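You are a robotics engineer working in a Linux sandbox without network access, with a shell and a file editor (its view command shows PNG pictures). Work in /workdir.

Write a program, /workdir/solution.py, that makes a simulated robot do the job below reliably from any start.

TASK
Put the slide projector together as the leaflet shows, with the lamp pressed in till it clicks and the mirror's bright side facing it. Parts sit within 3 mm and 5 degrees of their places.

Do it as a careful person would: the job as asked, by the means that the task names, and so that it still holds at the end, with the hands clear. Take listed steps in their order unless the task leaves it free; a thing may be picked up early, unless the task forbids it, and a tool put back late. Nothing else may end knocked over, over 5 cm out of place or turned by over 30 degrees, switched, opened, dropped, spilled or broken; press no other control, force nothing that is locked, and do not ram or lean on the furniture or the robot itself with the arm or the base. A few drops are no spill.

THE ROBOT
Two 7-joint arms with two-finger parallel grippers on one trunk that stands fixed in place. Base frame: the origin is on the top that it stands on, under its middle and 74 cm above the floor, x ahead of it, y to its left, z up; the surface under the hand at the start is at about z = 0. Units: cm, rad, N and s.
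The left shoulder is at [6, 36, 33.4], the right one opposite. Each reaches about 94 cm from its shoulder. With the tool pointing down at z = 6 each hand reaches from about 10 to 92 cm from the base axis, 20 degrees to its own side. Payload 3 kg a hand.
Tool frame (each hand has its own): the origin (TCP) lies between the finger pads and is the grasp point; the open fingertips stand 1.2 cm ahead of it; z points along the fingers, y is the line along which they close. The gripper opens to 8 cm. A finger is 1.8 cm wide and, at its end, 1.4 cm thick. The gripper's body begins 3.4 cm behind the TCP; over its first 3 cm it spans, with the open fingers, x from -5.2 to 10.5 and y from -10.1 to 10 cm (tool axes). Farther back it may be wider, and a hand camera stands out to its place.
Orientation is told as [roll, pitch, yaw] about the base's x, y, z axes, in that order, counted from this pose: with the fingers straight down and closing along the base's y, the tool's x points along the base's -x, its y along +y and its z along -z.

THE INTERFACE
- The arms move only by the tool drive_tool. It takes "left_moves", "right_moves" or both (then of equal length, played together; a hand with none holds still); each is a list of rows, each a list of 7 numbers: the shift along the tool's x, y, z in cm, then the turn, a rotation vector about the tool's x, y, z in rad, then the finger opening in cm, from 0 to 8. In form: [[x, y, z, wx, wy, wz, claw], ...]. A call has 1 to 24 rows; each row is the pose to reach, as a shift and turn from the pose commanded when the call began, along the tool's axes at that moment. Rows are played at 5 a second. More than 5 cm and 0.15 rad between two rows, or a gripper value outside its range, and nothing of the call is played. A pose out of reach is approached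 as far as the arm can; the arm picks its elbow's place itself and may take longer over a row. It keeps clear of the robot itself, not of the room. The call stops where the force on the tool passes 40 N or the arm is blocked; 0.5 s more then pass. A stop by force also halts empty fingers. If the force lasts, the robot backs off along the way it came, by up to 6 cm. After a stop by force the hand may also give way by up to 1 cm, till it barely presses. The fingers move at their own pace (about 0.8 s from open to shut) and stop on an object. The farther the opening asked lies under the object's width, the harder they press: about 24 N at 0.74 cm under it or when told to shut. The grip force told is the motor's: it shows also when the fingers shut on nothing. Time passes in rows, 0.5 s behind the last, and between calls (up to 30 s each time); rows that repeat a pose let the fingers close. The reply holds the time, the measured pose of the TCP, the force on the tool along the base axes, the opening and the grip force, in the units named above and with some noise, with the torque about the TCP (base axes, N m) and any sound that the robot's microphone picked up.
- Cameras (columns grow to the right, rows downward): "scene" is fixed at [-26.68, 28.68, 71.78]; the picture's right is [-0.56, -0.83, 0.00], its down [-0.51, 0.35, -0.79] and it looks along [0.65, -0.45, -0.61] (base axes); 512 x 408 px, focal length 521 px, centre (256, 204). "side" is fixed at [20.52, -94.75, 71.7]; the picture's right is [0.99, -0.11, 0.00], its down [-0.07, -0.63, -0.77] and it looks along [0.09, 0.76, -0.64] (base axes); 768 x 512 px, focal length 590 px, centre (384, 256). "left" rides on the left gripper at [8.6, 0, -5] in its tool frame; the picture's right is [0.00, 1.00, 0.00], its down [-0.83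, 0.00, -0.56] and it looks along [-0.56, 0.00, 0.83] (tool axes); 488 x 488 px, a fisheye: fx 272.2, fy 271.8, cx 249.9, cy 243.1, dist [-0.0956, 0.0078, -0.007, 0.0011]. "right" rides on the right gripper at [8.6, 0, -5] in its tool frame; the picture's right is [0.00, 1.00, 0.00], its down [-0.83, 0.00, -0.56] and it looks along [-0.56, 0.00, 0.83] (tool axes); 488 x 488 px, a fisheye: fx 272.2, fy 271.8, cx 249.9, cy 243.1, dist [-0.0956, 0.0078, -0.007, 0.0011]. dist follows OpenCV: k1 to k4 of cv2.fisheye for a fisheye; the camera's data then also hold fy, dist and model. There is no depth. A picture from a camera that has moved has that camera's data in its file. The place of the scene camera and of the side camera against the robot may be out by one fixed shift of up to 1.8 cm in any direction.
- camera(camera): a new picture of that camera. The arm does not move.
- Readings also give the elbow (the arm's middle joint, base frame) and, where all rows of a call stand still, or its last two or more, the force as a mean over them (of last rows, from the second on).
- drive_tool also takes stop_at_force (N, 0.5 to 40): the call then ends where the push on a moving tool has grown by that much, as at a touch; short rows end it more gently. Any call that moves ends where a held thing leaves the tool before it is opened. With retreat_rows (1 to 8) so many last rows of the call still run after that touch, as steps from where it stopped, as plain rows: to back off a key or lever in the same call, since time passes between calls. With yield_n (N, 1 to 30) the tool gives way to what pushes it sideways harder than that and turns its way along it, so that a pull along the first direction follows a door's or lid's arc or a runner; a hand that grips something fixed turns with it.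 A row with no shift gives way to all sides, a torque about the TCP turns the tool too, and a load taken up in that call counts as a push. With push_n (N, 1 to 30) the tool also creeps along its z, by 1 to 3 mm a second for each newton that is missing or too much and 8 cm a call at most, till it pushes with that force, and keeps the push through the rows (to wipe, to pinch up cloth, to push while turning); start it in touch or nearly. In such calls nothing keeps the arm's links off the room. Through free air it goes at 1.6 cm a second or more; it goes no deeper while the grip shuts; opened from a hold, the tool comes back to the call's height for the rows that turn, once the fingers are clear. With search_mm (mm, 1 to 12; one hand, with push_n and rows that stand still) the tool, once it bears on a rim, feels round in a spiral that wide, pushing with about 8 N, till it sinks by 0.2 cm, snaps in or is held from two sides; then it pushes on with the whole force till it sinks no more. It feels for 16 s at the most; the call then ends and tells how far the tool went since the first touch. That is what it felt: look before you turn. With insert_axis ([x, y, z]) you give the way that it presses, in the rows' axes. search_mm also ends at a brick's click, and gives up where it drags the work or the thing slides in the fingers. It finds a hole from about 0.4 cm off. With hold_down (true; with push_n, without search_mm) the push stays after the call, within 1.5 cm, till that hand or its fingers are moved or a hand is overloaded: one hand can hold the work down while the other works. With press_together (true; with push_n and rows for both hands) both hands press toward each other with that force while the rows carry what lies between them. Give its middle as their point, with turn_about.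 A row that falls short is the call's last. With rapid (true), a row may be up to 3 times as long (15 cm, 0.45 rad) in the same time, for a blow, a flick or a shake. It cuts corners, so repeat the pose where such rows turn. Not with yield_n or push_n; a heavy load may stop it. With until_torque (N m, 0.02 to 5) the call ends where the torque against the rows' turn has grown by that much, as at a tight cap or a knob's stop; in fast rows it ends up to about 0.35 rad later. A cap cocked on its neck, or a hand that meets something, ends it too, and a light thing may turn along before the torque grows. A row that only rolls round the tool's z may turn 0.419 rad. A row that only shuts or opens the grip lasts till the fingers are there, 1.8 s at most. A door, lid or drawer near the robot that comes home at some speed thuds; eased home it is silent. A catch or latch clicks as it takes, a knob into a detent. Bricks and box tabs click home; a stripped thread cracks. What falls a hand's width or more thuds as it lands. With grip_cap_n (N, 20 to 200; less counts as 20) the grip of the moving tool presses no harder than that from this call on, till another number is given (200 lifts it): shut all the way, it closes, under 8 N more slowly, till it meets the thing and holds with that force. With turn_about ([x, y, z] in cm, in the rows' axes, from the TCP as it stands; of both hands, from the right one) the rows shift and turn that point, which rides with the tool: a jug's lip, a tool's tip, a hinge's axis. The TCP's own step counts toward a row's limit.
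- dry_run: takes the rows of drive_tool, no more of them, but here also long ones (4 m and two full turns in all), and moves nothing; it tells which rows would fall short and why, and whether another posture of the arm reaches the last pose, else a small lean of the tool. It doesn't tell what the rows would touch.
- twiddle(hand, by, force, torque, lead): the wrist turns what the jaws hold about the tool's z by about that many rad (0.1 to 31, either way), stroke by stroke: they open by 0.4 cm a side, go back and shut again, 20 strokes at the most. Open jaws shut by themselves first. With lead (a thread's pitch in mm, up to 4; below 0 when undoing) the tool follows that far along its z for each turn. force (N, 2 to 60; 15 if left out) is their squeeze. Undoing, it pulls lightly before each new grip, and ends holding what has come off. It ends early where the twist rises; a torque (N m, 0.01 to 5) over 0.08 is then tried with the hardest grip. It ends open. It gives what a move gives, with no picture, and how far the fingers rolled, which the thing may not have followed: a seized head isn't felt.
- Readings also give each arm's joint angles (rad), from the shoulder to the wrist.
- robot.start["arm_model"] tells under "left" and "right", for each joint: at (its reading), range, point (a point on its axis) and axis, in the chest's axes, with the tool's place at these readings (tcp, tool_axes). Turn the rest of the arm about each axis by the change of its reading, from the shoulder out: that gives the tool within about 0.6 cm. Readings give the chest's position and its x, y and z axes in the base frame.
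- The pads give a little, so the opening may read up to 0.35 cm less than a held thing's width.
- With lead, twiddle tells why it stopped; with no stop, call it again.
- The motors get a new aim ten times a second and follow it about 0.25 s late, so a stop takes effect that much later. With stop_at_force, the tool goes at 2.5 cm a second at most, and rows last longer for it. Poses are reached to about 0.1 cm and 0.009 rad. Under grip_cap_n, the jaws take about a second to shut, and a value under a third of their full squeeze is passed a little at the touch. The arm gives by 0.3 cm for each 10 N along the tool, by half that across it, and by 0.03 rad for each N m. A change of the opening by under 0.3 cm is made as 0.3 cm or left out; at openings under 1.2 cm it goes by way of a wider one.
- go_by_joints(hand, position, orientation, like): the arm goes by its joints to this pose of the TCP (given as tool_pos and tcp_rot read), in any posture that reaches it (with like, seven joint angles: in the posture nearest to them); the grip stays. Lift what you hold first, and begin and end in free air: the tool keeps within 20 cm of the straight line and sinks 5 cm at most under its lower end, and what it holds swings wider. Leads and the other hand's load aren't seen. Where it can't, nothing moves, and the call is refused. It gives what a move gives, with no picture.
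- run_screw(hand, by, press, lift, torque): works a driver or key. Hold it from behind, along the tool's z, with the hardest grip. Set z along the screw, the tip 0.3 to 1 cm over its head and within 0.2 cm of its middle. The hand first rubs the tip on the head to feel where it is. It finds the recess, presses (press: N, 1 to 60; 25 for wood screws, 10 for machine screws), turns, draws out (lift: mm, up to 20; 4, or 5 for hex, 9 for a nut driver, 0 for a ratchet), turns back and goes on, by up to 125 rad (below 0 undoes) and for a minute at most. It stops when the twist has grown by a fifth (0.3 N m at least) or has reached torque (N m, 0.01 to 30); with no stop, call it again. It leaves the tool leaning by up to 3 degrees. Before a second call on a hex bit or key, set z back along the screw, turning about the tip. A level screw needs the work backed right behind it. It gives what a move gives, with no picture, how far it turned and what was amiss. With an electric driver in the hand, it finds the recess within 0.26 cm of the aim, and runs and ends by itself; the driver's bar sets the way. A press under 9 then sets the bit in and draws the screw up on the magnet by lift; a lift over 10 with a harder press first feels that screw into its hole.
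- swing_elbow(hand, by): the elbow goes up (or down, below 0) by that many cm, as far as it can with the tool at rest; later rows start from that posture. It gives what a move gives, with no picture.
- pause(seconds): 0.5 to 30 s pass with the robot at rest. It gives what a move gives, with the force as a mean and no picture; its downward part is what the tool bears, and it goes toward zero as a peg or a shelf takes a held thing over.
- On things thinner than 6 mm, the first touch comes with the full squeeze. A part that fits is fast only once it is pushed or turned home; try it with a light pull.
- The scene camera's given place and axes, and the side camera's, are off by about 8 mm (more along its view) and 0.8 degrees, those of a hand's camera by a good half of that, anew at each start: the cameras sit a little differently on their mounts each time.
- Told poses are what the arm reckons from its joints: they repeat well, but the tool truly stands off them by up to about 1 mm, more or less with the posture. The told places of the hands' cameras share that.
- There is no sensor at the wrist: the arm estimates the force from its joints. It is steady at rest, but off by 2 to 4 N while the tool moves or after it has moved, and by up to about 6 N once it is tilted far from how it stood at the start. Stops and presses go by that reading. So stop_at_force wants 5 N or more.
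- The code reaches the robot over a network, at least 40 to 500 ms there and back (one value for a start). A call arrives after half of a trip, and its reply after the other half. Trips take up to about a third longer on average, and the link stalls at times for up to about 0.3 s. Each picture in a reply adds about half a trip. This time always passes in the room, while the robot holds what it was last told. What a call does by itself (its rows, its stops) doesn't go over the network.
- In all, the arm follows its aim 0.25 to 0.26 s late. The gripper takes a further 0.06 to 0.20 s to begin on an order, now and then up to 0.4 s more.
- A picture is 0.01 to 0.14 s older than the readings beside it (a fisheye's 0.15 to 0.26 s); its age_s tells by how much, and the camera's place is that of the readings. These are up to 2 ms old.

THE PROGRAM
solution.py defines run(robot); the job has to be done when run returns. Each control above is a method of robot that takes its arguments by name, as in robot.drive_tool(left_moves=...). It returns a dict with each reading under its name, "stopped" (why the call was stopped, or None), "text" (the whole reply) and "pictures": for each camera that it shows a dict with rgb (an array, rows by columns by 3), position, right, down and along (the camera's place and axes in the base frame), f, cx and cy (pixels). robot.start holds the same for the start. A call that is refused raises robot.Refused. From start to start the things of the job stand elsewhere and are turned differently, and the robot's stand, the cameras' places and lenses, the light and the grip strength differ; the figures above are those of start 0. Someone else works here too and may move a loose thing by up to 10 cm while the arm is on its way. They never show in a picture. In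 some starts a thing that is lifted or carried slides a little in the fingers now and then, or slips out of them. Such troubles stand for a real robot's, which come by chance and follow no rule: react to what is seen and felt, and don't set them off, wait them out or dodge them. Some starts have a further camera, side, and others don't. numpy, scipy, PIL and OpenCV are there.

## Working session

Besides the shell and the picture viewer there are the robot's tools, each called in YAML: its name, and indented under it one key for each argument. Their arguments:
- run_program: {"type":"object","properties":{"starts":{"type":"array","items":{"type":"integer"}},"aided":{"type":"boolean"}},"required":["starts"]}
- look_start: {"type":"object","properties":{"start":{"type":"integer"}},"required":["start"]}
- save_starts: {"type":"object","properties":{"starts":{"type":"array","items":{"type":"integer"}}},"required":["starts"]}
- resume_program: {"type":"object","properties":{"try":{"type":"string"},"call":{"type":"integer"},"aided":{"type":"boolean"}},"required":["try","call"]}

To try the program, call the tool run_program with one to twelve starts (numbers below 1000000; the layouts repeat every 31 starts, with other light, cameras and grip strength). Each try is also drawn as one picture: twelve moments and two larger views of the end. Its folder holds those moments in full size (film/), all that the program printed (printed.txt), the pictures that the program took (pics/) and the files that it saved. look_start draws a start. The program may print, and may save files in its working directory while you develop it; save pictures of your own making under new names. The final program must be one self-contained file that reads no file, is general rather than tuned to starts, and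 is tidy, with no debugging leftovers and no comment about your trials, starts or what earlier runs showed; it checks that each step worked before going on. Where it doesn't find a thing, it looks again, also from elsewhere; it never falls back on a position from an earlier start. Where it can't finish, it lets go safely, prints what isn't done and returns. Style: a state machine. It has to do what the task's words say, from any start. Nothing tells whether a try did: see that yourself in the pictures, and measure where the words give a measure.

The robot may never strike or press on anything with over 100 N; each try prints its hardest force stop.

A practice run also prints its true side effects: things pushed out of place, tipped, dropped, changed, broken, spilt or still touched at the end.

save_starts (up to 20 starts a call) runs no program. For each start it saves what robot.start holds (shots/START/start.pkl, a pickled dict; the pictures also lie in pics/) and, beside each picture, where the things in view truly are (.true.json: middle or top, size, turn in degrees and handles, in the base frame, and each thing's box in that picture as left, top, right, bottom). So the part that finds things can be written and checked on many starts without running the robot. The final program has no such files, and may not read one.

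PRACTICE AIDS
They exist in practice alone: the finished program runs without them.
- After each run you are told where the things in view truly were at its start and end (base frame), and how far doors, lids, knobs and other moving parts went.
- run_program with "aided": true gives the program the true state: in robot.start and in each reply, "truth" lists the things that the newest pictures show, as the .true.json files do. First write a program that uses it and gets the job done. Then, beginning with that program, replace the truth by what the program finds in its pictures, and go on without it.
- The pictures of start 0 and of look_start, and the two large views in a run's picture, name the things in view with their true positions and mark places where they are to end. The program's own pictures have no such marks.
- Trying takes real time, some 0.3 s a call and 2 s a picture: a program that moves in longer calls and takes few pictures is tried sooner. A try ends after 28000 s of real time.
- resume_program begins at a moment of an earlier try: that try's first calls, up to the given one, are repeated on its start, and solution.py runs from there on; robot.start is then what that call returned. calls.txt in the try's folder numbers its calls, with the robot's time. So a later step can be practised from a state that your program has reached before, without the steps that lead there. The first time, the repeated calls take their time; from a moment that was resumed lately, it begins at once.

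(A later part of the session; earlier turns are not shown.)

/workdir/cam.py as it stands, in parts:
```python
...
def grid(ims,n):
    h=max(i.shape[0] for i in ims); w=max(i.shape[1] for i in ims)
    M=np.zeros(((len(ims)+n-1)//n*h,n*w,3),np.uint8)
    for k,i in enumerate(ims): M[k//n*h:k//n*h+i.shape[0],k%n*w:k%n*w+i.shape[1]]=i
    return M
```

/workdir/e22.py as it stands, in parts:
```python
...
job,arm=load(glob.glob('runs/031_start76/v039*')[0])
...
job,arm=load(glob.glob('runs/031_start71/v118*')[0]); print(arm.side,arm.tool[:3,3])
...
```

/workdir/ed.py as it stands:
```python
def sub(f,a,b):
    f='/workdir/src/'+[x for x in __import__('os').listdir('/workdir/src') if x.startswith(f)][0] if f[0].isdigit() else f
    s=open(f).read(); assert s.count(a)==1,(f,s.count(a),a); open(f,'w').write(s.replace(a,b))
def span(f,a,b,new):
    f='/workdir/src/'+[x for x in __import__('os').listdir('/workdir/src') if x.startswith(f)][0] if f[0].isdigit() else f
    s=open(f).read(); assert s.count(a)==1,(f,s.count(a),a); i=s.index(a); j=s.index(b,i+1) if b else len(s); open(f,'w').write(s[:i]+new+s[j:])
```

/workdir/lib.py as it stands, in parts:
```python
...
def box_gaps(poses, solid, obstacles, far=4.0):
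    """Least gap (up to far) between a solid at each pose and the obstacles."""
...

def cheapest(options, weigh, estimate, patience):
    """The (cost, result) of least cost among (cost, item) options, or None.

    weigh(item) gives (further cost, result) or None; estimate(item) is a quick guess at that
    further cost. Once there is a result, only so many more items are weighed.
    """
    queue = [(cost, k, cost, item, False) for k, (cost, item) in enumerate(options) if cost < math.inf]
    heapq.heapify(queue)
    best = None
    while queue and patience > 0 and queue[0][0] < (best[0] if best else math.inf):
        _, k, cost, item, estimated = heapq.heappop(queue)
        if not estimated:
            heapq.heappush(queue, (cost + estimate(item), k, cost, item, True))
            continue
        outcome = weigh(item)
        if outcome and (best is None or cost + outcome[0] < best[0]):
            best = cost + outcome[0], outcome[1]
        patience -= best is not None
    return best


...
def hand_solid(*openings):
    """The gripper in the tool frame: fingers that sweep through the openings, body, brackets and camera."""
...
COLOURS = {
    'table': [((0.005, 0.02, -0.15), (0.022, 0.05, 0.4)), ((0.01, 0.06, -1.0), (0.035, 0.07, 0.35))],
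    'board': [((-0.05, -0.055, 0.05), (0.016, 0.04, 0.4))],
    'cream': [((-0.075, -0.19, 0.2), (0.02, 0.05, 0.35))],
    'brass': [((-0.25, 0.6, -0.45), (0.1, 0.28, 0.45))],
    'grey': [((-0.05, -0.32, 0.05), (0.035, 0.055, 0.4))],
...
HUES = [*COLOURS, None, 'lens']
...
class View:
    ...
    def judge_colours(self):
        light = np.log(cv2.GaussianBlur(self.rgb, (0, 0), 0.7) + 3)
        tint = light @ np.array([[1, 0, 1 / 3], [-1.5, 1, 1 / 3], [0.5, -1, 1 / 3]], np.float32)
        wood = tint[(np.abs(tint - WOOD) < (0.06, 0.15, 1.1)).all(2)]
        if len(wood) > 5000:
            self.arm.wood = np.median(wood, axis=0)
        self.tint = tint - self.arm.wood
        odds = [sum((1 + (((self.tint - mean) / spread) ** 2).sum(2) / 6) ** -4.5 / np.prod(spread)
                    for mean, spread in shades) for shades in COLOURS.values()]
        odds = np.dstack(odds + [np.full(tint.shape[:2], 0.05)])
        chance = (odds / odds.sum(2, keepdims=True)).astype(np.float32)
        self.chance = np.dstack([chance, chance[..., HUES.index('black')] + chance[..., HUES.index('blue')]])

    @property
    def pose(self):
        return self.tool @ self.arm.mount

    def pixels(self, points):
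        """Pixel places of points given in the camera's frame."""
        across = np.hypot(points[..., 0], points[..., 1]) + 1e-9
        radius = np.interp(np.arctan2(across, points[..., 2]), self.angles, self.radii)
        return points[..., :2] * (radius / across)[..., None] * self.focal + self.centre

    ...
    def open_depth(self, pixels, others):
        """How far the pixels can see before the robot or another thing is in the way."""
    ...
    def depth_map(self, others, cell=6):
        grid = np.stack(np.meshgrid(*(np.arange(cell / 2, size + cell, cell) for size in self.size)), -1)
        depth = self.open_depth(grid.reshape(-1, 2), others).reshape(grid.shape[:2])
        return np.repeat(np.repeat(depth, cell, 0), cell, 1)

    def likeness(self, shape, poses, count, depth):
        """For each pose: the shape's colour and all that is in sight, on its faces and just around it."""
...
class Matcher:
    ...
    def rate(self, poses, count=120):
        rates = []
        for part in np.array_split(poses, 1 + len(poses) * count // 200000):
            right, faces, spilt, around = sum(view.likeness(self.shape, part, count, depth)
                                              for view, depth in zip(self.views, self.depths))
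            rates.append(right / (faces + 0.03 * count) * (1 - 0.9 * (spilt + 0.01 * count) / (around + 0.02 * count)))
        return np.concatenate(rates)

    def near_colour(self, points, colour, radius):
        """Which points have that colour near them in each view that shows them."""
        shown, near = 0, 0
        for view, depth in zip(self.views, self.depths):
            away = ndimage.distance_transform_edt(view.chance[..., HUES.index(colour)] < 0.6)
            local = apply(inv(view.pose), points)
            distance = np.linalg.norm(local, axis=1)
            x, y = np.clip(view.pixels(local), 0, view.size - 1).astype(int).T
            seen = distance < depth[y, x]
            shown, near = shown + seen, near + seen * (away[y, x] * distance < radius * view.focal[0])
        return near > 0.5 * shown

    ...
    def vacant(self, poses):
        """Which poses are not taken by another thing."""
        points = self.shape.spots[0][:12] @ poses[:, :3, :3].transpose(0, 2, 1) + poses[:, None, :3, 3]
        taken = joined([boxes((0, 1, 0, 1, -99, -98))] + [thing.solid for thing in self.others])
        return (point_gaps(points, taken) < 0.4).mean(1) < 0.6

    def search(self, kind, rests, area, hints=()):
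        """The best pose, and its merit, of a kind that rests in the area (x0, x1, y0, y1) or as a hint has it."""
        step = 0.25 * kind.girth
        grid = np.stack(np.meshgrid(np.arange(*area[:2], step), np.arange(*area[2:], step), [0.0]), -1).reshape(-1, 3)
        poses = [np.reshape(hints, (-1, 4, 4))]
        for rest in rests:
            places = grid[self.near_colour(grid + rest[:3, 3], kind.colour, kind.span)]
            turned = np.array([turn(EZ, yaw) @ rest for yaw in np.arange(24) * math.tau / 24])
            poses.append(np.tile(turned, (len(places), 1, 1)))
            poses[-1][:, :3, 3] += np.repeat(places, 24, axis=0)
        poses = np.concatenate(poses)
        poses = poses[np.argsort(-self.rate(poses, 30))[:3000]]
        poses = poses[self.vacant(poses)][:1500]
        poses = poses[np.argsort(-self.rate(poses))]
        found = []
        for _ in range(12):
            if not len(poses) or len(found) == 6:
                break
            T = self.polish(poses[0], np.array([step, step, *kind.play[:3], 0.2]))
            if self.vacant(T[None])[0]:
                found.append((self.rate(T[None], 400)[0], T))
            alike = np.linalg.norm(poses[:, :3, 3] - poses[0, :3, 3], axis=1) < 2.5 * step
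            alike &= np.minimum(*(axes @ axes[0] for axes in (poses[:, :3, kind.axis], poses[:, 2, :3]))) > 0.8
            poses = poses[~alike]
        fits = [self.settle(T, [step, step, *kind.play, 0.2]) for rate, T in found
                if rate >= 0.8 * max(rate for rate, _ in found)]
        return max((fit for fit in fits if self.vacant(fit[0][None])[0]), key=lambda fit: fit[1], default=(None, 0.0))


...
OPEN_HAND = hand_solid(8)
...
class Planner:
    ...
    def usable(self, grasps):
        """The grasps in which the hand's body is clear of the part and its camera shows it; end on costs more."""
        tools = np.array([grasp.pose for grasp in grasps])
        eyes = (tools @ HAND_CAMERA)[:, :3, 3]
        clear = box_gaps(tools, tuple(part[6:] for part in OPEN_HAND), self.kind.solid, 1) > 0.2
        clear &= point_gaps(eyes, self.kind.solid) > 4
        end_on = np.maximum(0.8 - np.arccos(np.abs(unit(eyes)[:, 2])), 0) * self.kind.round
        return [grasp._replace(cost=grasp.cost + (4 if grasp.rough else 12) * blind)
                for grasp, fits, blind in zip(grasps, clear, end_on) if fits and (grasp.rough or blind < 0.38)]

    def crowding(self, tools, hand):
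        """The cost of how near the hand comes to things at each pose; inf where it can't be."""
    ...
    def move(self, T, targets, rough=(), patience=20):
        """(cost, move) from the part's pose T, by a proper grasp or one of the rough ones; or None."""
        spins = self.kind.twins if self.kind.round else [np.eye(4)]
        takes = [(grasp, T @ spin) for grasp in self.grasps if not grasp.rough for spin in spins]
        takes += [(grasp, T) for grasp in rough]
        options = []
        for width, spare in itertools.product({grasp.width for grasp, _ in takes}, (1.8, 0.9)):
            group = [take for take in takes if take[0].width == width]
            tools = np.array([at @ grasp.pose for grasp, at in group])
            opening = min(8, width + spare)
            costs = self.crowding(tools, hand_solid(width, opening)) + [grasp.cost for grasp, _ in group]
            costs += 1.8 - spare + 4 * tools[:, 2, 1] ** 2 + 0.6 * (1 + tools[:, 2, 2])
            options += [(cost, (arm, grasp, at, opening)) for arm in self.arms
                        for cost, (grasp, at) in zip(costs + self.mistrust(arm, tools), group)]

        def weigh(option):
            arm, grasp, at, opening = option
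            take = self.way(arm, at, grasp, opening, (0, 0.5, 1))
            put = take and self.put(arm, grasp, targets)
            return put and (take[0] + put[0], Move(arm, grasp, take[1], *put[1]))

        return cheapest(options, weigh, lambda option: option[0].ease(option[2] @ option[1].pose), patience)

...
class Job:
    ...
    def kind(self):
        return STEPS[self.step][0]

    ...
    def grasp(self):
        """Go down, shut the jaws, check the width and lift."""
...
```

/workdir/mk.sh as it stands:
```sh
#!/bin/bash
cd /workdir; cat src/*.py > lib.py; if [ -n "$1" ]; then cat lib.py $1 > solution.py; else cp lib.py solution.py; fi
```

run_program:
  starts: [122,123,124,125,126,127,128,129,130,131,132,133]

```text
start 122: the program ran to its end; ended at 664 s after 372 calls; force stops 0; side effects: none; picture: runs/036_start122/film.png
truly, at the start (base frame, cm): lamp mirror middle [42.7, 16.5, 4.3], turned -90.0 degrees; condenser lens middle [42.7, 8.5, 4.3], turned -90.0 degrees; heat filter middle [33.7, 16.5, 4.3], turned -90.0 degrees; condenser lens middle [33.7, 8.5, 4.3], turned -90.0 degrees; slide carrier middle [24.7, 8.5, 4.3], turned -90.0 degrees; lens barrel middle [16.6, -24.3, 2.1], turned -51.0 degrees; lamp hood middle [39.5, -56.0, 5.8], turned -64.0 degrees; projector lamp middle [40.6, 23.6, 1.4], turned 159.0 degrees; projector leaflet middle [61.0, -17.7, 13.3], turned -91.0 degrees; projector bed middle [33.7, -15.0, 2.9], turned -90.0 degrees; projector hood board middle [31.8, -47.0, 1.7], turned -94.0 degrees; projector glass board middle [33.7, 12.5, 1.1], turned -90.0 degrees
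truly, at the end (base frame, cm): lamp mirror middle [33.7, -2.8, 5.9], turned -90.0 degrees; condenser lens middle [33.6, -10.2, 5.9], turned -90.0 degrees; heat filter middle [33.6, -13.7, 5.9], turned -90.0 degrees; condenser lens middle [33.7, -17.2, 5.9], turned -90.0 degrees; slide carrier middle [33.6, -21.2, 5.9], turned -90.0 degrees; lens barrel middle [33.7, -26.9, 5.4], turned -90.0 degrees; lamp hood middle [33.7, -10.1, 7.5], turned -90.0 degrees; projector lamp middle [33.7, -6.4, 5.8], turned -105.0 degrees
lamp: the lift was stopped
lamp: the jaws missed it
lamp: fitted
mirror: fitted
condenser: fitted
condenser: fitted
heat filter: fitted
hood: fitted
slide carrier: fitted
lens barrel: fitted
The projector is assembled.

start 123: the program ran to its end; ended at 687 s after 343 calls; force stops 0; side effects: none; picture: runs/036_start123/film.png
truly, at the start (base frame, cm): lamp mirror middle [41.5, 11.1, 4.3], turned -97.0 degrees; condenser lens middle [40.5, 3.2, 4.3], turned -97.0 degrees; heat filter middle [32.6, 12.2, 4.3], turned -97.0 degrees; condenser lens middle [31.6, 4.3, 4.3], turned -97.0 degrees; slide carrier middle [22.7, 5.3, 4.3], turned -97.0 degrees; lens barrel middle [23.6, -42.9, 2.9], turned 132.0 degrees; lamp hood middle [38.3, -52.9, 5.9], turned -132.0 degrees; projector lamp middle [32.5, -3.1, 1.3], turned -89.0 degrees; projector leaflet middle [60.5, -22.7, 13.3], turned -88.0 degrees; projector glass board middle [32.1, 8.2, 1.1], turned -97.0 degrees; projector hood board middle [32.0, -51.0, 1.7], turned -88.0 degrees; projector bed middle [33.7, -20.0, 2.9], turned -90.0 degrees
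truly, at the end (base frame, cm): lamp mirror middle [33.7, -7.8, 5.9], turned -90.0 degrees; condenser lens middle [33.7, -22.2, 5.9], turned -90.0 degrees; heat filter middle [33.7, -18.7, 5.9], turned -90.0 degrees; condenser lens middle [33.7, -15.2, 5.9], turned -90.0 degrees; slide carrier middle [33.7, -26.2, 5.9], turned -90.0 degrees; lens barrel middle [33.7, -31.9, 5.4], turned -90.0 degrees; lamp hood middle [33.7, -15.1, 7.5], turned -90.0 degrees; projector lamp middle [33.7, -11.4, 5.8], turned 118.0 degrees
truly, parts that move: record player platter turns from 0 (shut) to 360 (open) degrees: -0 at the start, -0 to -0 on the way, -0 at the end
survey: the leaflet or the bed is not in sight
lamp: it lies otherwise than planned for
lamp: fitted
mirror: fitted
condenser: fitted
condenser: fitted
heat filter: fitted
hood: fitted
slide carrier: fitted
lens barrel: fitted
The projector is assembled.

start 124: the program ran to its end; ended at 685 s after 380 calls; force stops 0; side effects: none; picture: runs/036_start124/film.png
truly, at the start (base frame, cm): lamp mirror middle [34.5, 12.5, 4.3], turned -85.0 degrees; condenser lens middle [35.2, 4.5, 4.3], turned -85.0 degrees; heat filter middle [25.6, 11.7, 4.3], turned -85.0 degrees; condenser lens middle [26.3, 3.7, 4.3], turned -85.0 degrees; slide carrier middle [17.3, 2.9, 4.3], turned -85.0 degrees; lens barrel middle [34.6, -40.3, 2.9], turned 0.0 degrees; lamp hood middle [39.7, -53.9, 5.8], turned -161.0 degrees; projector lamp middle [43.3, 9.4, 1.3], turned -129.0 degrees; projector leaflet middle [55.5, -21.5, 13.3], turned -91.0 degrees; projector hood board middle [28.5, -47.5, 1.7], turned -91.0 degrees; projector bed middle [28.7, -20.0, 2.9], turned -90.0 degrees; record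 player platter middle [93.5, 31.0, 12.7], turned to -0.0 degrees (shut 0.0, open 360.0)
truly, at the end (base frame, cm): lamp mirror middle [28.7, -7.8, 5.9], turned -90.0 degrees; condenser lens middle [28.6, -22.2, 5.9], turned -90.0 degrees; heat filter middle [28.7, -18.7, 5.9], turned -90.0 degrees; condenser lens middle [28.7, -15.2, 5.9], turned -90.0 degrees; slide carrier middle [28.7, -26.2, 5.9], turned -90.0 degrees; lens barrel middle [28.7, -31.9, 5.4], turned -90.0 degrees; lamp hood middle [28.7, -15.1, 7.5], turned -90.0 degrees; projector lamp middle [28.7, -11.4, 5.8], turned 21.0 degrees
truly, parts that move: record player platter turns from 0 (shut) to 360 (open) degrees: -0 at the start, -0 to -0 on the way, -0 at the end
lamp: it hung badly and was laid down
lamp: fitted
mirror: fitted
condenser: fitted
condenser: fitted
heat filter: fitted
hood: fitted
slide carrier: fitted
lens barrel: it has shifted in the fingers
lens barrel: fitted
The projector is assembled.

start 125: the program ran to its end; ended at 581 s after 337 calls; force stops 0; side effects: none; picture: runs/036_start125/film.png
truly, at the start (base frame, cm): lamp mirror middle [41.8, 17.5, 4.3], turned -88.0 degrees; condenser lens middle [42.0, 9.5, 4.3], turned -88.0 degrees; heat filter middle [32.8, 17.2, 4.3], turned -88.0 degrees; condenser lens middle [33.0, 9.2, 4.3], turned -88.0 degrees; slide carrier middle [24.1, 8.9, 4.3], turned -88.0 degrees; lens barrel middle [26.9, -36.5, 2.9], turned 102.0 degrees; lamp hood middle [42.0, -50.5, 5.8], turned 169.0 degrees; projector lamp middle [17.5, 7.2, 2.0], turned -176.0 degrees; projector leaflet middle [60.4, -14.3, 13.3], turned -92.0 degrees; projector bed middle [33.7, -15.0, 2.9], turned -90.0 degrees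; projector hood board middle [31.2, -44.2, 1.7], turned -92.0 degrees; projector glass board middle [32.9, 13.2, 1.1], turned -88.0 degrees
truly, at the end (base frame, cm): lamp mirror middle [33.6, -2.8, 5.9], turned -90.0 degrees; condenser lens middle [33.7, -10.2, 5.9], turned -90.0 degrees; heat filter middle [33.7, -13.7, 5.9], turned -90.0 degrees; condenser lens middle [33.7, -17.2, 5.9], turned -90.0 degrees; slide carrier middle [33.7, -21.2, 5.9], turned -90.0 degrees; lens barrel middle [33.6, -26.9, 5.4], turned -90.0 degrees; lamp hood middle [33.7, -10.1, 7.5], turned -90.0 degrees; projector lamp middle [33.7, -6.4, 5.8], turned 112.0 degrees
lamp: the jaws missed it
lamp: fitted
mirror: fitted
condenser: fitted
condenser: fitted
heat filter: fitted
hood: fitted
slide carrier: fitted
lens barrel: fitted
The projector is assembled.

start 126: the program did not end by itself; ended at 579 s after 284 calls; force stops 0; side effects: none; picture: runs/036_start126/film.png
truly, at the start (base frame, cm): lamp mirror middle [40.0, 7.2, 4.3], turned -88.0 degrees; condenser lens middle [40.3, -0.8, 4.3], turned -88.0 degrees; heat filter middle [31.0, 6.8, 4.3], turned -88.0 degrees; condenser lens middle [31.3, -1.1, 4.3], turned -88.0 degrees; slide carrier middle [22.3, -1.5, 4.3], turned -88.0 degrees; lens barrel middle [19.2, -32.3, 2.1], turned 46.0 degrees; lamp hood middle [41.4, -65.9, 5.8], turned -60.0 degrees; projector lamp middle [17.0, 23.6, 1.3], turned -72.0 degrees; projector leaflet middle [60.0, -26.9, 13.3], turned -90.0 degrees; projector glass board middle [31.2, 2.8, 1.1], turned -88.0 degrees; projector bed middle [33.7, -25.0, 2.9], turned -90.0 degrees
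truly, at the end (base frame, cm): lamp mirror middle [33.7, -12.8, 5.9], turned -90.0 degrees; condenser lens middle [33.7, -20.2, 5.9], turned -90.0 degrees; heat filter middle [33.7, -23.7, 5.9], turned -90.0 degrees; condenser lens middle [33.7, -27.2, 5.9], turned -90.0 degrees; slide carrier middle [33.7, -31.2, 5.9], turned -90.0 degrees; lens barrel middle [19.2, -32.3, 2.1], turned 46.0 degrees; lamp hood middle [33.7, -20.1, 7.5], turned -90.0 degrees; projector lamp middle [33.7, -16.4, 5.8], turned -81.0 degrees; projector bed middle [33.7, -25.0, 2.9], turned -90.0 degrees; projector leaflet middle [60.0, -26.9, 13.3], turned -90.0 degrees; projector hood board middle [32.8, -56.5, 1.7], turned -90.0 degrees; projector glass board middle [31.2, 2.8, 1.1], turned -88.0 degrees
truly, parts that move: record player platter turns from 0 (shut) to 360 (open) degrees: -0 at the start, -0 to -0 on the way, -0 at the end
lamp: fitted
mirror: it lies otherwise than planned for
mirror: fitted
condenser: fitted
condenser: fitted
heat filter: fitted
hood: fitted
slide carrier: fitted

start 127: the program ran to its end; ended at 646 s after 340 calls; force stops 0; side effects: none; picture: runs/036_start127/film.png
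truly, at the start (base frame, cm): lamp mirror middle [42.7, 6.5, 4.3], turned -90.0 degrees; condenser lens middle [42.7, -1.5, 4.3], turned -90.0 degrees; heat filter middle [33.7, 6.5, 4.3], turned -90.0 degrees; condenser lens middle [33.7, -1.5, 4.3], turned -90.0 degrees; slide carrier middle [24.7, -1.5, 4.3], turned -90.0 degrees; lens barrel middle [20.4, -35.9, 2.1], turned -121.0 degrees; lamp hood middle [49.3, -53.9, 5.8], turned 168.0 degrees; projector lamp middle [30.1, 13.4, 1.3], turned 101.0 degrees; projector leaflet middle [61.6, -23.2, 13.3], turned -90.0 degrees; projector hood board middle [33.4, -53.8, 1.7], turned -93.0 degrees; projector bed middle [33.7, -25.0, 2.9], turned -90.0 degrees; projector glass board middle [33.7, 2.5, 1.1], turned -90.0 degrees
truly, at the end (base frame, cm): lamp mirror middle [33.7, -12.8, 5.9], turned -90.0 degrees; condenser lens middle [33.7, -20.2, 5.9], turned -90.0 degrees; heat filter middle [33.7, -23.7, 5.9], turned -90.0 degrees; condenser lens middle [33.7, -27.2, 5.9], turned -90.0 degrees; slide carrier middle [33.7, -31.2, 5.9], turned -90.0 degrees; lens barrel middle [33.7, -36.9, 5.4], turned -90.0 degrees; lamp hood middle [33.7, -20.0, 7.5], turned -90.0 degrees; projector lamp middle [33.7, -16.4, 5.8], turned -32.0 degrees
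truly, parts that move: record player platter turns from 0 (shut) to 360 (open) degrees: -0 at the start, -0 to -0 on the way, -0 at the end
lamp: fitted
mirror: it lies otherwise than planned for
mirror: fitted
condenser: fitted
condenser: fitted
heat filter: fitted
hood: fitted
slide carrier: fitted
lens barrel: fitted
The projector is assembled.

start 128: the program ran to its end; ended at 773 s after 378 calls; force stops 0; side effects: none; picture: runs/036_start128/film.png
truly, at the start (base frame, cm): lamp mirror middle [42.7, 16.5, 4.3], turned -90.0 degrees; condenser lens middle [42.7, 8.5, 4.3], turned -90.0 degrees; heat filter middle [33.7, 16.5, 4.3], turned -90.0 degrees; condenser lens middle [33.7, 8.5, 4.3], turned -90.0 degrees; slide carrier middle [24.7, 8.5, 4.3], turned -90.0 degrees; lens barrel middle [17.2, -50.8, 2.7], turned -177.0 degrees; lamp hood middle [38.5, -40.4, 5.9], turned 171.0 degrees; projector lamp middle [52.1, 7.9, 1.3], turned -69.0 degrees; projector leaflet middle [60.2, -15.0, 13.3], turned -90.0 degrees; projector hood board middle [32.6, -44.7, 1.7], turned -86.0 degrees; projector bed middle [33.7, -15.0, 2.9], turned -90.0 degrees; record player platter middle [98.5, 36.0, 12.7], turned to -0.0 degrees (shut 0.0, open 360.0); projector glass board middle [33.7, 12.5, 1.1], turned -90.0 degrees
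truly, at the end (base frame, cm): lamp mirror middle [33.7, -2.8, 5.9], turned -90.0 degrees; condenser lens middle [33.7, -10.2, 5.9], turned -90.0 degrees; heat filter middle [33.7, -13.7, 5.9], turned -90.0 degrees; condenser lens middle [33.7, -17.2, 5.9], turned -90.0 degrees; slide carrier middle [33.7, -21.2, 5.9], turned -90.0 degrees; lens barrel middle [33.7, -26.9, 5.4], turned -90.0 degrees; lamp hood middle [33.7, -10.1, 7.5], turned -90.0 degrees; projector lamp middle [33.7, -6.4, 5.8], turned -118.0 degrees
truly, parts that move: record player platter turns from 0 (shut) to 360 (open) degrees: -0 at the start, -0 to -0 on the way, -0 at the end
lamp: the jaws missed it
lamp: fitted
mirror: it lies otherwise than planned for
mirror: fitted
condenser: fitted
condenser: fitted
heat filter: fitted
hood: fitted
slide carrier: fitted
lens barrel: fitted
The projector is assembled.

start 129: the program ran to its end; ended at 726 s after 337 calls; force stops 0; side effects: none; picture: runs/036_start129/film.png
truly, at the start (base frame, cm): lamp mirror middle [41.9, 6.5, 4.3], turned -88.0 degrees; condenser lens middle [42.1, -1.5, 4.3], turned -88.0 degrees; heat filter middle [32.9, 6.2, 4.3], turned -88.0 degrees; condenser lens middle [33.1, -1.8, 4.3], turned -88.0 degrees; slide carrier middle [24.2, -2.0, 4.3], turned -88.0 degrees; lens barrel middle [20.5, -58.4, 2.9], turned 119.0 degrees; lamp hood middle [46.5, -57.2, 5.8], turned -168.0 degrees; projector lamp middle [25.6, 12.0, 1.6], turned 128.0 degrees; projector leaflet middle [61.2, -25.0, 13.3], turned -90.0 degrees; projector bed middle [33.7, -25.0, 2.9], turned -90.0 degrees; projector hood board middle [31.2, -54.0, 1.7], turned -91.0 degrees; projector glass board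 middle [33.0, 2.2, 1.1], turned -88.0 degrees
truly, at the end (base frame, cm): lamp mirror middle [33.7, -12.8, 5.9], turned -90.0 degrees; condenser lens middle [33.7, -20.2, 5.9], turned -90.0 degrees; heat filter middle [33.7, -23.7, 5.9], turned -90.0 degrees; condenser lens middle [33.7, -27.2, 5.9], turned -90.0 degrees; slide carrier middle [33.7, -31.2, 5.9], turned -90.0 degrees; lens barrel middle [33.8, -36.9, 5.4], turned -90.0 degrees; lamp hood middle [33.7, -20.0, 7.5], turned -90.0 degrees; projector lamp middle [33.7, -16.4, 5.8], turned -21.0 degrees
lamp: fitted
mirror: it lies otherwise than planned for
mirror: fitted
condenser: fitted
condenser: fitted
heat filter: fitted
hood: fitted
slide carrier: fitted
lens barrel: fitted
The projector is assembled.

start 130: the program ran to its end; ended at 527 s after 309 calls; force stops 0; side effects: none; picture: runs/036_start130/film.png
truly, at the start (base frame, cm): lamp mirror middle [42.7, 16.5, 4.3], turned -90.0 degrees; condenser lens middle [42.7, 8.5, 4.3], turned -90.0 degrees; heat filter middle [33.7, 16.5, 4.3], turned -90.0 degrees; condenser lens middle [33.7, 8.5, 4.3], turned -90.0 degrees; slide carrier middle [24.7, 8.5, 4.3], turned -90.0 degrees; lens barrel middle [33.0, -53.7, 2.9], turned -156.0 degrees; lamp hood middle [15.2, -16.6, 5.1], turned 71.0 degrees; projector lamp middle [13.0, 9.6, 1.3], turned -48.0 degrees; projector leaflet middle [60.2, -15.0, 13.3], turned -90.0 degrees; projector bed middle [33.7, -15.0, 2.9], turned -90.0 degrees; record player platter middle [98.5, 36.0, 12.7], turned to -0.0 degrees (shut 0.0, open 360.0); projector hood board middle [32.3, -47.3, 1.7], turned -101.0 degrees; projector glass board middle [33.7, 12.5, 1.1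], turned -90.0 degrees
truly, at the end (base frame, cm): lamp mirror middle [33.6, -2.8, 5.9], turned -90.0 degrees; condenser lens middle [33.7, -10.2, 5.9], turned -90.0 degrees; heat filter middle [33.7, -13.7, 5.9], turned -90.0 degrees; condenser lens middle [33.6, -17.2, 5.9], turned -90.0 degrees; slide carrier middle [33.7, -21.2, 5.9], turned -90.0 degrees; lens barrel middle [33.7, -26.9, 5.4], turned -90.0 degrees; lamp hood middle [33.8, -10.1, 7.5], turned -90.0 degrees; projector lamp middle [33.7, -6.4, 5.8], turned 131.0 degrees
truly, parts that move: record player platter turns from 0 (shut) to 360 (open) degrees: -0 at the start, -0 to -0 on the way, -0 at the end
lamp: fitted
mirror: fitted
condenser: fitted
condenser: fitted
heat filter: fitted
hood: fitted
slide carrier: fitted
lens barrel: fitted
The projector is assembled.

start 131: the program ran to its end; ended at 742 s after 382 calls; force stops 0; side effects: none; picture: runs/036_start131/film.png
truly, at the start (base frame, cm): lamp mirror middle [42.7, 16.5, 4.3], turned -90.0 degrees; condenser lens middle [42.7, 8.5, 4.3], turned -90.0 degrees; heat filter middle [33.7, 16.5, 4.3], turned -90.0 degrees; condenser lens middle [33.7, 8.5, 4.3], turned -90.0 degrees; slide carrier middle [24.7, 8.5, 4.3], turned -90.0 degrees; lens barrel middle [44.2, -25.7, 2.1], turned 90.0 degrees; lamp hood middle [44.9, -54.0, 5.8], turned -15.0 degrees; projector lamp middle [48.3, 25.2, 1.3], turned 100.0 degrees; projector leaflet middle [60.1, -14.8, 13.3], turned -91.0 degrees; projector glass board middle [33.7, 12.5, 1.1], turned -90.0 degrees; projector bed middle [33.7, -15.0, 2.9], turned -90.0 degrees; projector hood board middle [31.5, -47.0, 1.7], turned -97.0 degrees
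truly, at the end (base frame, cm): lamp mirror middle [33.7, -2.8, 5.9], turned -90.0 degrees; condenser lens middle [33.7, -10.2, 5.9], turned -90.0 degrees; heat filter middle [33.7, -13.7, 5.9], turned -90.0 degrees; condenser lens middle [33.7, -17.2, 5.9], turned -90.0 degrees; slide carrier middle [33.7, -21.2, 5.9], turned -90.0 degrees; lens barrel middle [33.8, -26.9, 5.4], turned -90.0 degrees; lamp hood middle [33.8, -10.0, 7.5], turned -90.0 degrees; projector lamp middle [33.7, -6.4, 5.8], turned 18.0 degrees
survey: the leaflet or the bed is not in sight
lamp: fitted
mirror: fitted
condenser: fitted
condenser: fitted
heat filter: fitted
hood: fitted
slide carrier: fitted
lens barrel: the hand met something on its way down
lens barrel: the hand met something on its way down
lens barrel: the hand met something on its way down
lens barrel: the hand met something on its way down
lens barrel: fitted
The projector is assembled.

start 132: the program ran to its end; ended at 717 s after 386 calls; force stops 0; side effects: none; picture: runs/036_start132/film.png
truly, at the start (base frame, cm): lamp mirror middle [42.0, 16.8, 4.3], turned -88.0 degrees; condenser lens middle [42.2, 8.8, 4.3], turned -88.0 degrees; heat filter middle [33.0, 16.5, 4.3], turned -88.0 degrees; condenser lens middle [33.3, 8.5, 4.3], turned -88.0 degrees; slide carrier middle [24.3, 8.3, 4.3], turned -88.0 degrees; lens barrel middle [16.1, -20.7, 2.1], turned -172.0 degrees; lamp hood middle [39.6, -49.6, 5.9], turned -54.0 degrees; projector lamp middle [42.7, 26.4, 1.3], turned 171.0 degrees; projector leaflet middle [61.0, -15.7, 13.3], turned -90.0 degrees; projector bed middle [33.7, -15.0, 2.9], turned -90.0 degrees; projector hood board middle [33.5, -47.0, 1.7], turned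 -88.0 degrees; projector glass board middle [33.1, 12.5, 1.1], turned -88.0 degrees
truly, at the end (base frame, cm): lamp mirror middle [33.7, -2.8, 5.9], turned -90.0 degrees; condenser lens middle [33.7, -10.2, 5.9], turned -90.0 degrees; heat filter middle [33.7, -13.7, 5.9], turned -90.0 degrees; condenser lens middle [33.7, -17.2, 5.9], turned -90.0 degrees; slide carrier middle [33.7, -21.2, 5.9], turned -90.0 degrees; lens barrel middle [33.7, -26.9, 5.4], turned -90.0 degrees; lamp hood middle [33.7, -10.1, 7.5], turned -90.0 degrees; projector lamp middle [33.7, -6.4, 5.8], turned 25.0 degrees
truly, parts that move: record player platter turns from 0 (shut) to 360 (open) degrees: -0 at the start, -0 to -0 on the way, -0 at the end
lamp: fitted
mirror: fitted
condenser: fitted
condenser: fitted
heat filter: fitted
hood: fitted
slide carrier: fitted
lens barrel: it has slipped out of the fingers
lens barrel: fitted
The projector is assembled.

start 133: the program ran to its end; ended at 852 s after 407 calls; force stops 0; side effects: none; picture: runs/036_start133/film.png
truly, at the start (base frame, cm): lamp mirror middle [32.7, 6.5, 4.3], turned -90.0 degrees; condenser lens middle [32.7, -1.5, 4.3], turned -90.0 degrees; heat filter middle [23.7, 6.5, 4.3], turned -90.0 degrees; condenser lens middle [23.7, -1.5, 4.3], turned -90.0 degrees; slide carrier middle [14.7, -1.5, 4.3], turned -90.0 degrees; lens barrel middle [9.3, -21.5, 2.2], turned 104.0 degrees; lamp hood middle [29.7, -61.9, 5.8], turned 54.0 degrees; projector lamp middle [35.0, -9.1, 1.3], turned 20.0 degrees; projector leaflet middle [51.3, -23.1, 13.3], turned -90.0 degrees; projector hood board middle [21.9, -54.6, 1.7], turned -84.0 degrees; projector bed middle [23.7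, -25.0, 2.9], turned -90.0 degrees; record player platter middle [88.5, 26.0, 12.7], turned to -0.0 degrees (shut 0.0, open 360.0)
truly, at the end (base frame, cm): lamp mirror middle [23.7, -12.7, 5.9], turned -90.0 degrees; condenser lens middle [23.6, -27.2, 5.9], turned 90.0 degrees; heat filter middle [23.6, -23.7, 5.9], turned 90.0 degrees; condenser lens middle [23.7, -20.1, 5.9], turned -90.0 degrees; slide carrier middle [23.7, -31.1, 5.9], turned 90.0 degrees; lens barrel middle [23.7, -36.8, 5.4], turned -90.0 degrees; lamp hood middle [23.6, -20.1, 7.5], turned -90.0 degrees; projector lamp middle [23.7, -16.3, 5.8], turned -46.0 degrees
truly, parts that move: record player platter turns from 0 (shut) to 360 (open) degrees: -0 at the start, -0 to -0 on the way, -0 at the end; record player speed dial turns from 0 (shut) to 120 (open) degrees: 0 at the start, 0 to 0 on the way, 0 at the end
lamp: fitted
mirror: fitted
condenser: fitted
condenser: fitted
heat filter: fitted
hood: fitted
slide carrier: fitted
lens barrel: fitted
The projector is assembled.
```

```bash
cd /workdir; ls -la --time-style=full-iso runs/036_start126 runs/036_start125 runs/036_start127 | cut -c1-120; cat runs/036_start126/printed.txt; tail -12 runs/036_start126/calls.txt; ls -la --time-style=full-iso runs/036_start126/pics | tail -4; free -m; dmesg 2>/dev/null | tail -5
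```

```text
runs/036_start125:
total 1516
drwxr-xr-x   4 agent agent    4096 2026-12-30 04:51:36.724463390 +0000 .
drwxr-xr-x 146 agent agent    4096 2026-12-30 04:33:45.960418226 +0000 ..
-rw-r--r--   1 agent agent    7510 1970-01-01 00:00:00.000000000 +0000 calls.txt
drwxr-xr-x   2 agent agent    4096 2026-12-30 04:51:36.308463372 +0000 film
-rw-r--r--   1 agent agent 1420954 1970-01-01 00:00:00.000000000 +0000 film.png
drwxr-xr-x   2 agent agent    4096 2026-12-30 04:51:09.319447628 +0000 pics
-rw-r--r--   1 agent agent     192 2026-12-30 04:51:13.436253533 +0000 printed.txt
-rw-r--r--   1 agent agent  100760 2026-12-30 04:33:05.170354075 +0000 solution.py

runs/036_start126:
total 1464
drwxr-xr-x   4 agent agent    4096 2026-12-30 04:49:42.128458556 +0000 .
drwxr-xr-x 146 agent agent    4096 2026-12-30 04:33:45.960418226 +0000 ..
-rw-r--r--   1 agent agent    6313 1970-01-01 00:00:00.000000000 +0000 calls.txt
drwxr-xr-x   2 agent agent    4096 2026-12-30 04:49:41.256458519 +0000 film
-rw-r--r--   1 agent agent 1366817 1970-01-01 00:00:00.000000000 +0000 film.png
drwxr-xr-x   2 agent agent    4096 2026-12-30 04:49:24.108457796 +0000 pics
-rw-r--r--   1 agent agent     162 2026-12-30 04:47:22.188452654 +0000 printed.txt
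-rw-r--r--   1 agent agent  100760 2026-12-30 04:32:33.207329573 +0000 solution.py

runs/036_start127:
total 1500
drwxr-xr-x   4 agent agent    4096 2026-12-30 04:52:18.904465169 +0000 .
drwxr-xr-x 146 agent agent    4096 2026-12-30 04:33:45.960418226 +0000 ..
-rw-r--r--   1 agent agent    7570 1970-01-01 00:00:00.000000000 +0000 calls.txt
drwxr-xr-x   2 agent agent    4096 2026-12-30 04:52:16.164465053 +0000 film
-rw-r--r--   1 agent agent 1404198 1970-01-01 00:00:00.000000000 +0000 film.png
drwxr-xr-x   2 agent agent    4096 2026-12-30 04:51:53.361636709 +0000 pics
-rw-r--r--   1 agent agent     210 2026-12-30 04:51:57.734114847 +0000 printed.txt
-rw-r--r--   1 agent agent  100760 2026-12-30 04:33:07.497210219 +0000 solution.py
lamp: fitted
mirror: it lies otherwise than planned for
mirror: fitted
condenser: fitted
condenser: fitted
heat filter: fitted
hood: fitted
slide carrier: fitted
273 558.2 s go_by_joints
274 559.3 s drive_tool
275 559.6 s camera
276 562.3 s drive_tool
277 566.2 s drive_tool
278 568.0 s drive_tool
279 572.5 s drive_tool
280 574.2 s drive_tool
281 575.4 s drive_tool
282 577.5 s drive_tool
283 578.5 s drive_tool
284 578.9 s camera
-rw-r--r-- 1 agent agent    270 1970-01-01 00:00:00.000000000 +0000 316_left.json
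-rw-r--r-- 1 agent agent 273314 1970-01-01 00:00:00.000000000 +0000 316_left.png
-rw-r--r-- 1 agent agent    274 1970-01-01 00:00:00.000000000 +0000 325_left.json
-rw-r--r-- 1 agent agent 271039 1970-01-01 00:00:00.000000000 +0000 325_left.png
               total        used        free      shared  buff/cache   available
Mem:            3984         347        3622          13         240        3637
Swap:              0           0           0
```

View /workdir/runs/036_start126/film.png

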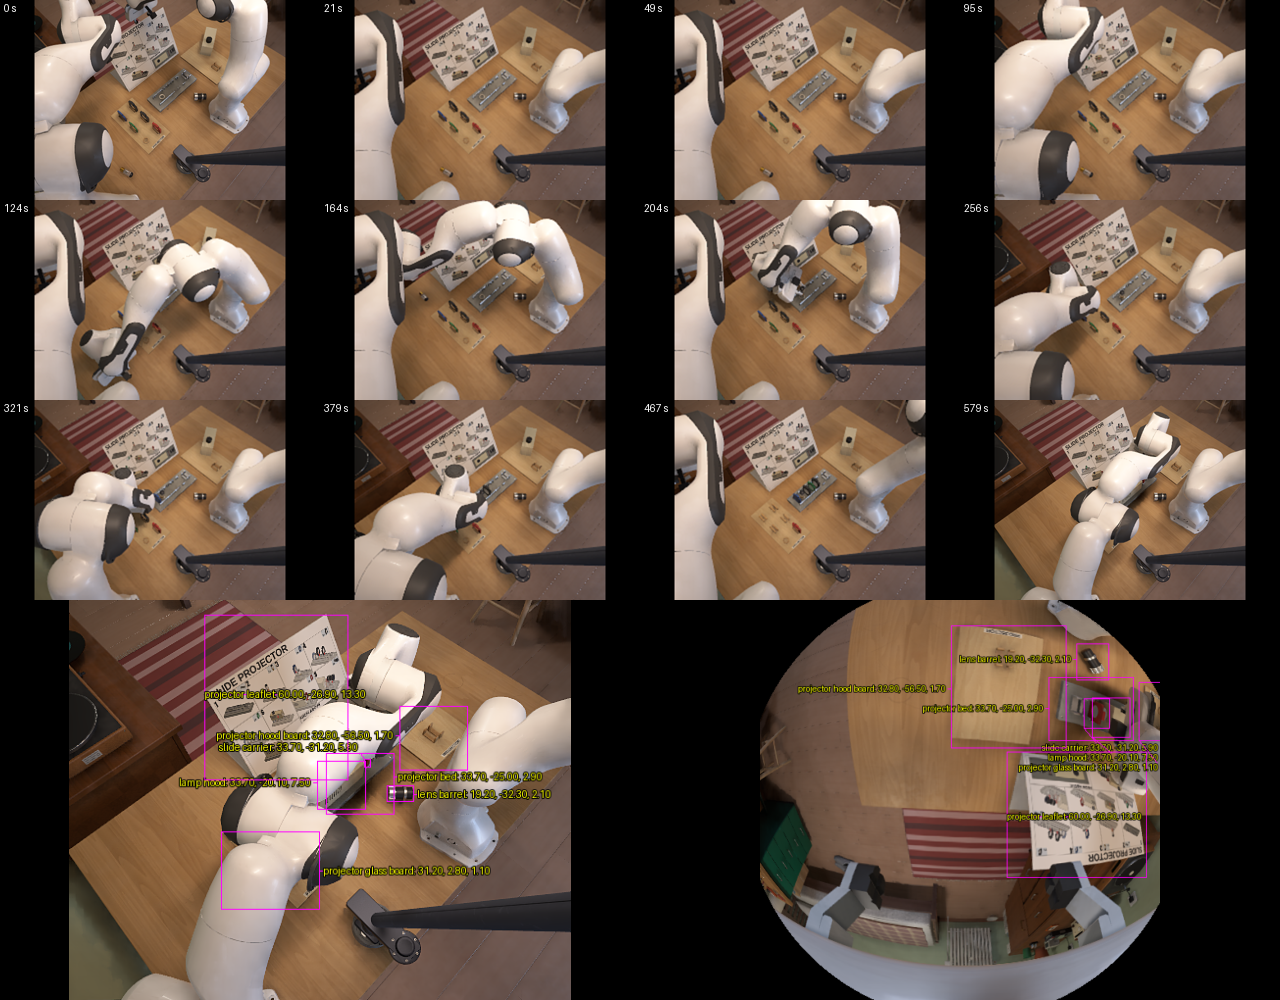

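```bash
cd /workdir; cat > /tmp/p.py <<'EOF'
import sys; sys.path.insert(0,'/workdir')
from ed import *
sub('00','def cheapest(options','''def in_batches(function, items, size):
    """A function of a long stack, worked out piece by piece to spare memory."""
    return np.concatenate([function(batch) for batch in np.array_split(items, 1 + len(items) // size)])


def cheapest(options''')
span('20','        self.tint = tint - self.arm.wood','    @property\n    def pose','''        tint -= self.arm.wood
        odds = [sum((1 + (((tint - mean) / spread) ** 2).sum(2) / 6) ** -4.5 / np.prod(spread)
                    for mean, spread in shades).astype(np.float32) for shades in COLOURS.values()]
        odds.append(np.full_like(odds[0], 0.05))
        lens = odds[HUES.index('black')] + odds[HUES.index('blue')]
        self.chance = np.dstack([*odds, lens]) / sum(odds)[..., None]

''')
sub('20','''        depth = self.open_depth(grid.reshape(-1, 2), others).reshape(grid.shape[:2])
        return np.repeat(np.repeat(depth, cell, 0), cell, 1)''','''        depth = in_batches(lambda pixels: self.open_depth(pixels, others), grid.reshape(-1, 2), 500)
        return np.repeat(np.repeat(depth.reshape(grid.shape[:2]), cell, 0), cell, 1)''')
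span('20','        rates = []\n','    def near_colour','''        def rates(batch):
            right, faces, spilt, around = sum(view.likeness(self.shape, batch, count, depth)
                                              for view, depth in zip(self.views, self.depths))
            return right / (faces + 0.03 * count) * (1 - 0.9 * (spilt + 0.01 * count) / (around + 0.02 * count))

        return in_batches(rates, poses, 50000 // count)

''')
sub('20','''        poses = poses[self.vacant(poses)][:1500]''','''        poses = poses[in_batches(self.vacant, poses, 300)][:1500]''')
sub('35','''        clear = box_gaps(tools, tuple(part[6:] for part in OPEN_HAND), self.kind.solid, 1) > 0.2
''','''        body = tuple(part[6:] for part in OPEN_HAND)
        clear = in_batches(lambda batch: box_gaps(batch, body, self.kind.solid, 1), tools, 1000) > 0.2
''')
sub('35','''            costs = self.crowding(tools, hand_solid(width, opening)) + [grasp.cost for grasp, _ in group]
''','''            costs = in_batches(functools.partial(self.crowding, hand=hand_solid(width, opening)), tools, 400)
            costs += [grasp.cost for grasp, _ in group]
''')
EOF
python /tmp/p.py; ./mk.sh tail.py; awk 'length>120' lib.py; grep -n "\.tint" src/*.py tail.py; OMP_NUM_THREADS=1 timeout 570 python e36.py 031_start95
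```

```text
rss at start 88.2421875
rss with 5 views 221.9921875
plan peak 11 MB 20s rss 225
('left', False)
rough peak 35 MB 1s rss 238
38439
move peak 36 MB 11s rss 253
find leaflet peak 18 MB 2s rss 253
find bed peak 18 MB 2s rss 253
find hood peak 18 MB 3s rss 253
find mirror peak 19 MB 2s rss 251
find lens barrel peak 19 MB 2s rss 251
find lamp peak 20 MB 2s rss 251
anyhow slide carrier peak 19 MB 2s rss 251
anyhow lamp peak 20 MB 2s rss 251
anyhow hood peak 36 MB 4s rss 254
view peak 42 MB 0s rss 264
maxrss 268.59765625
```

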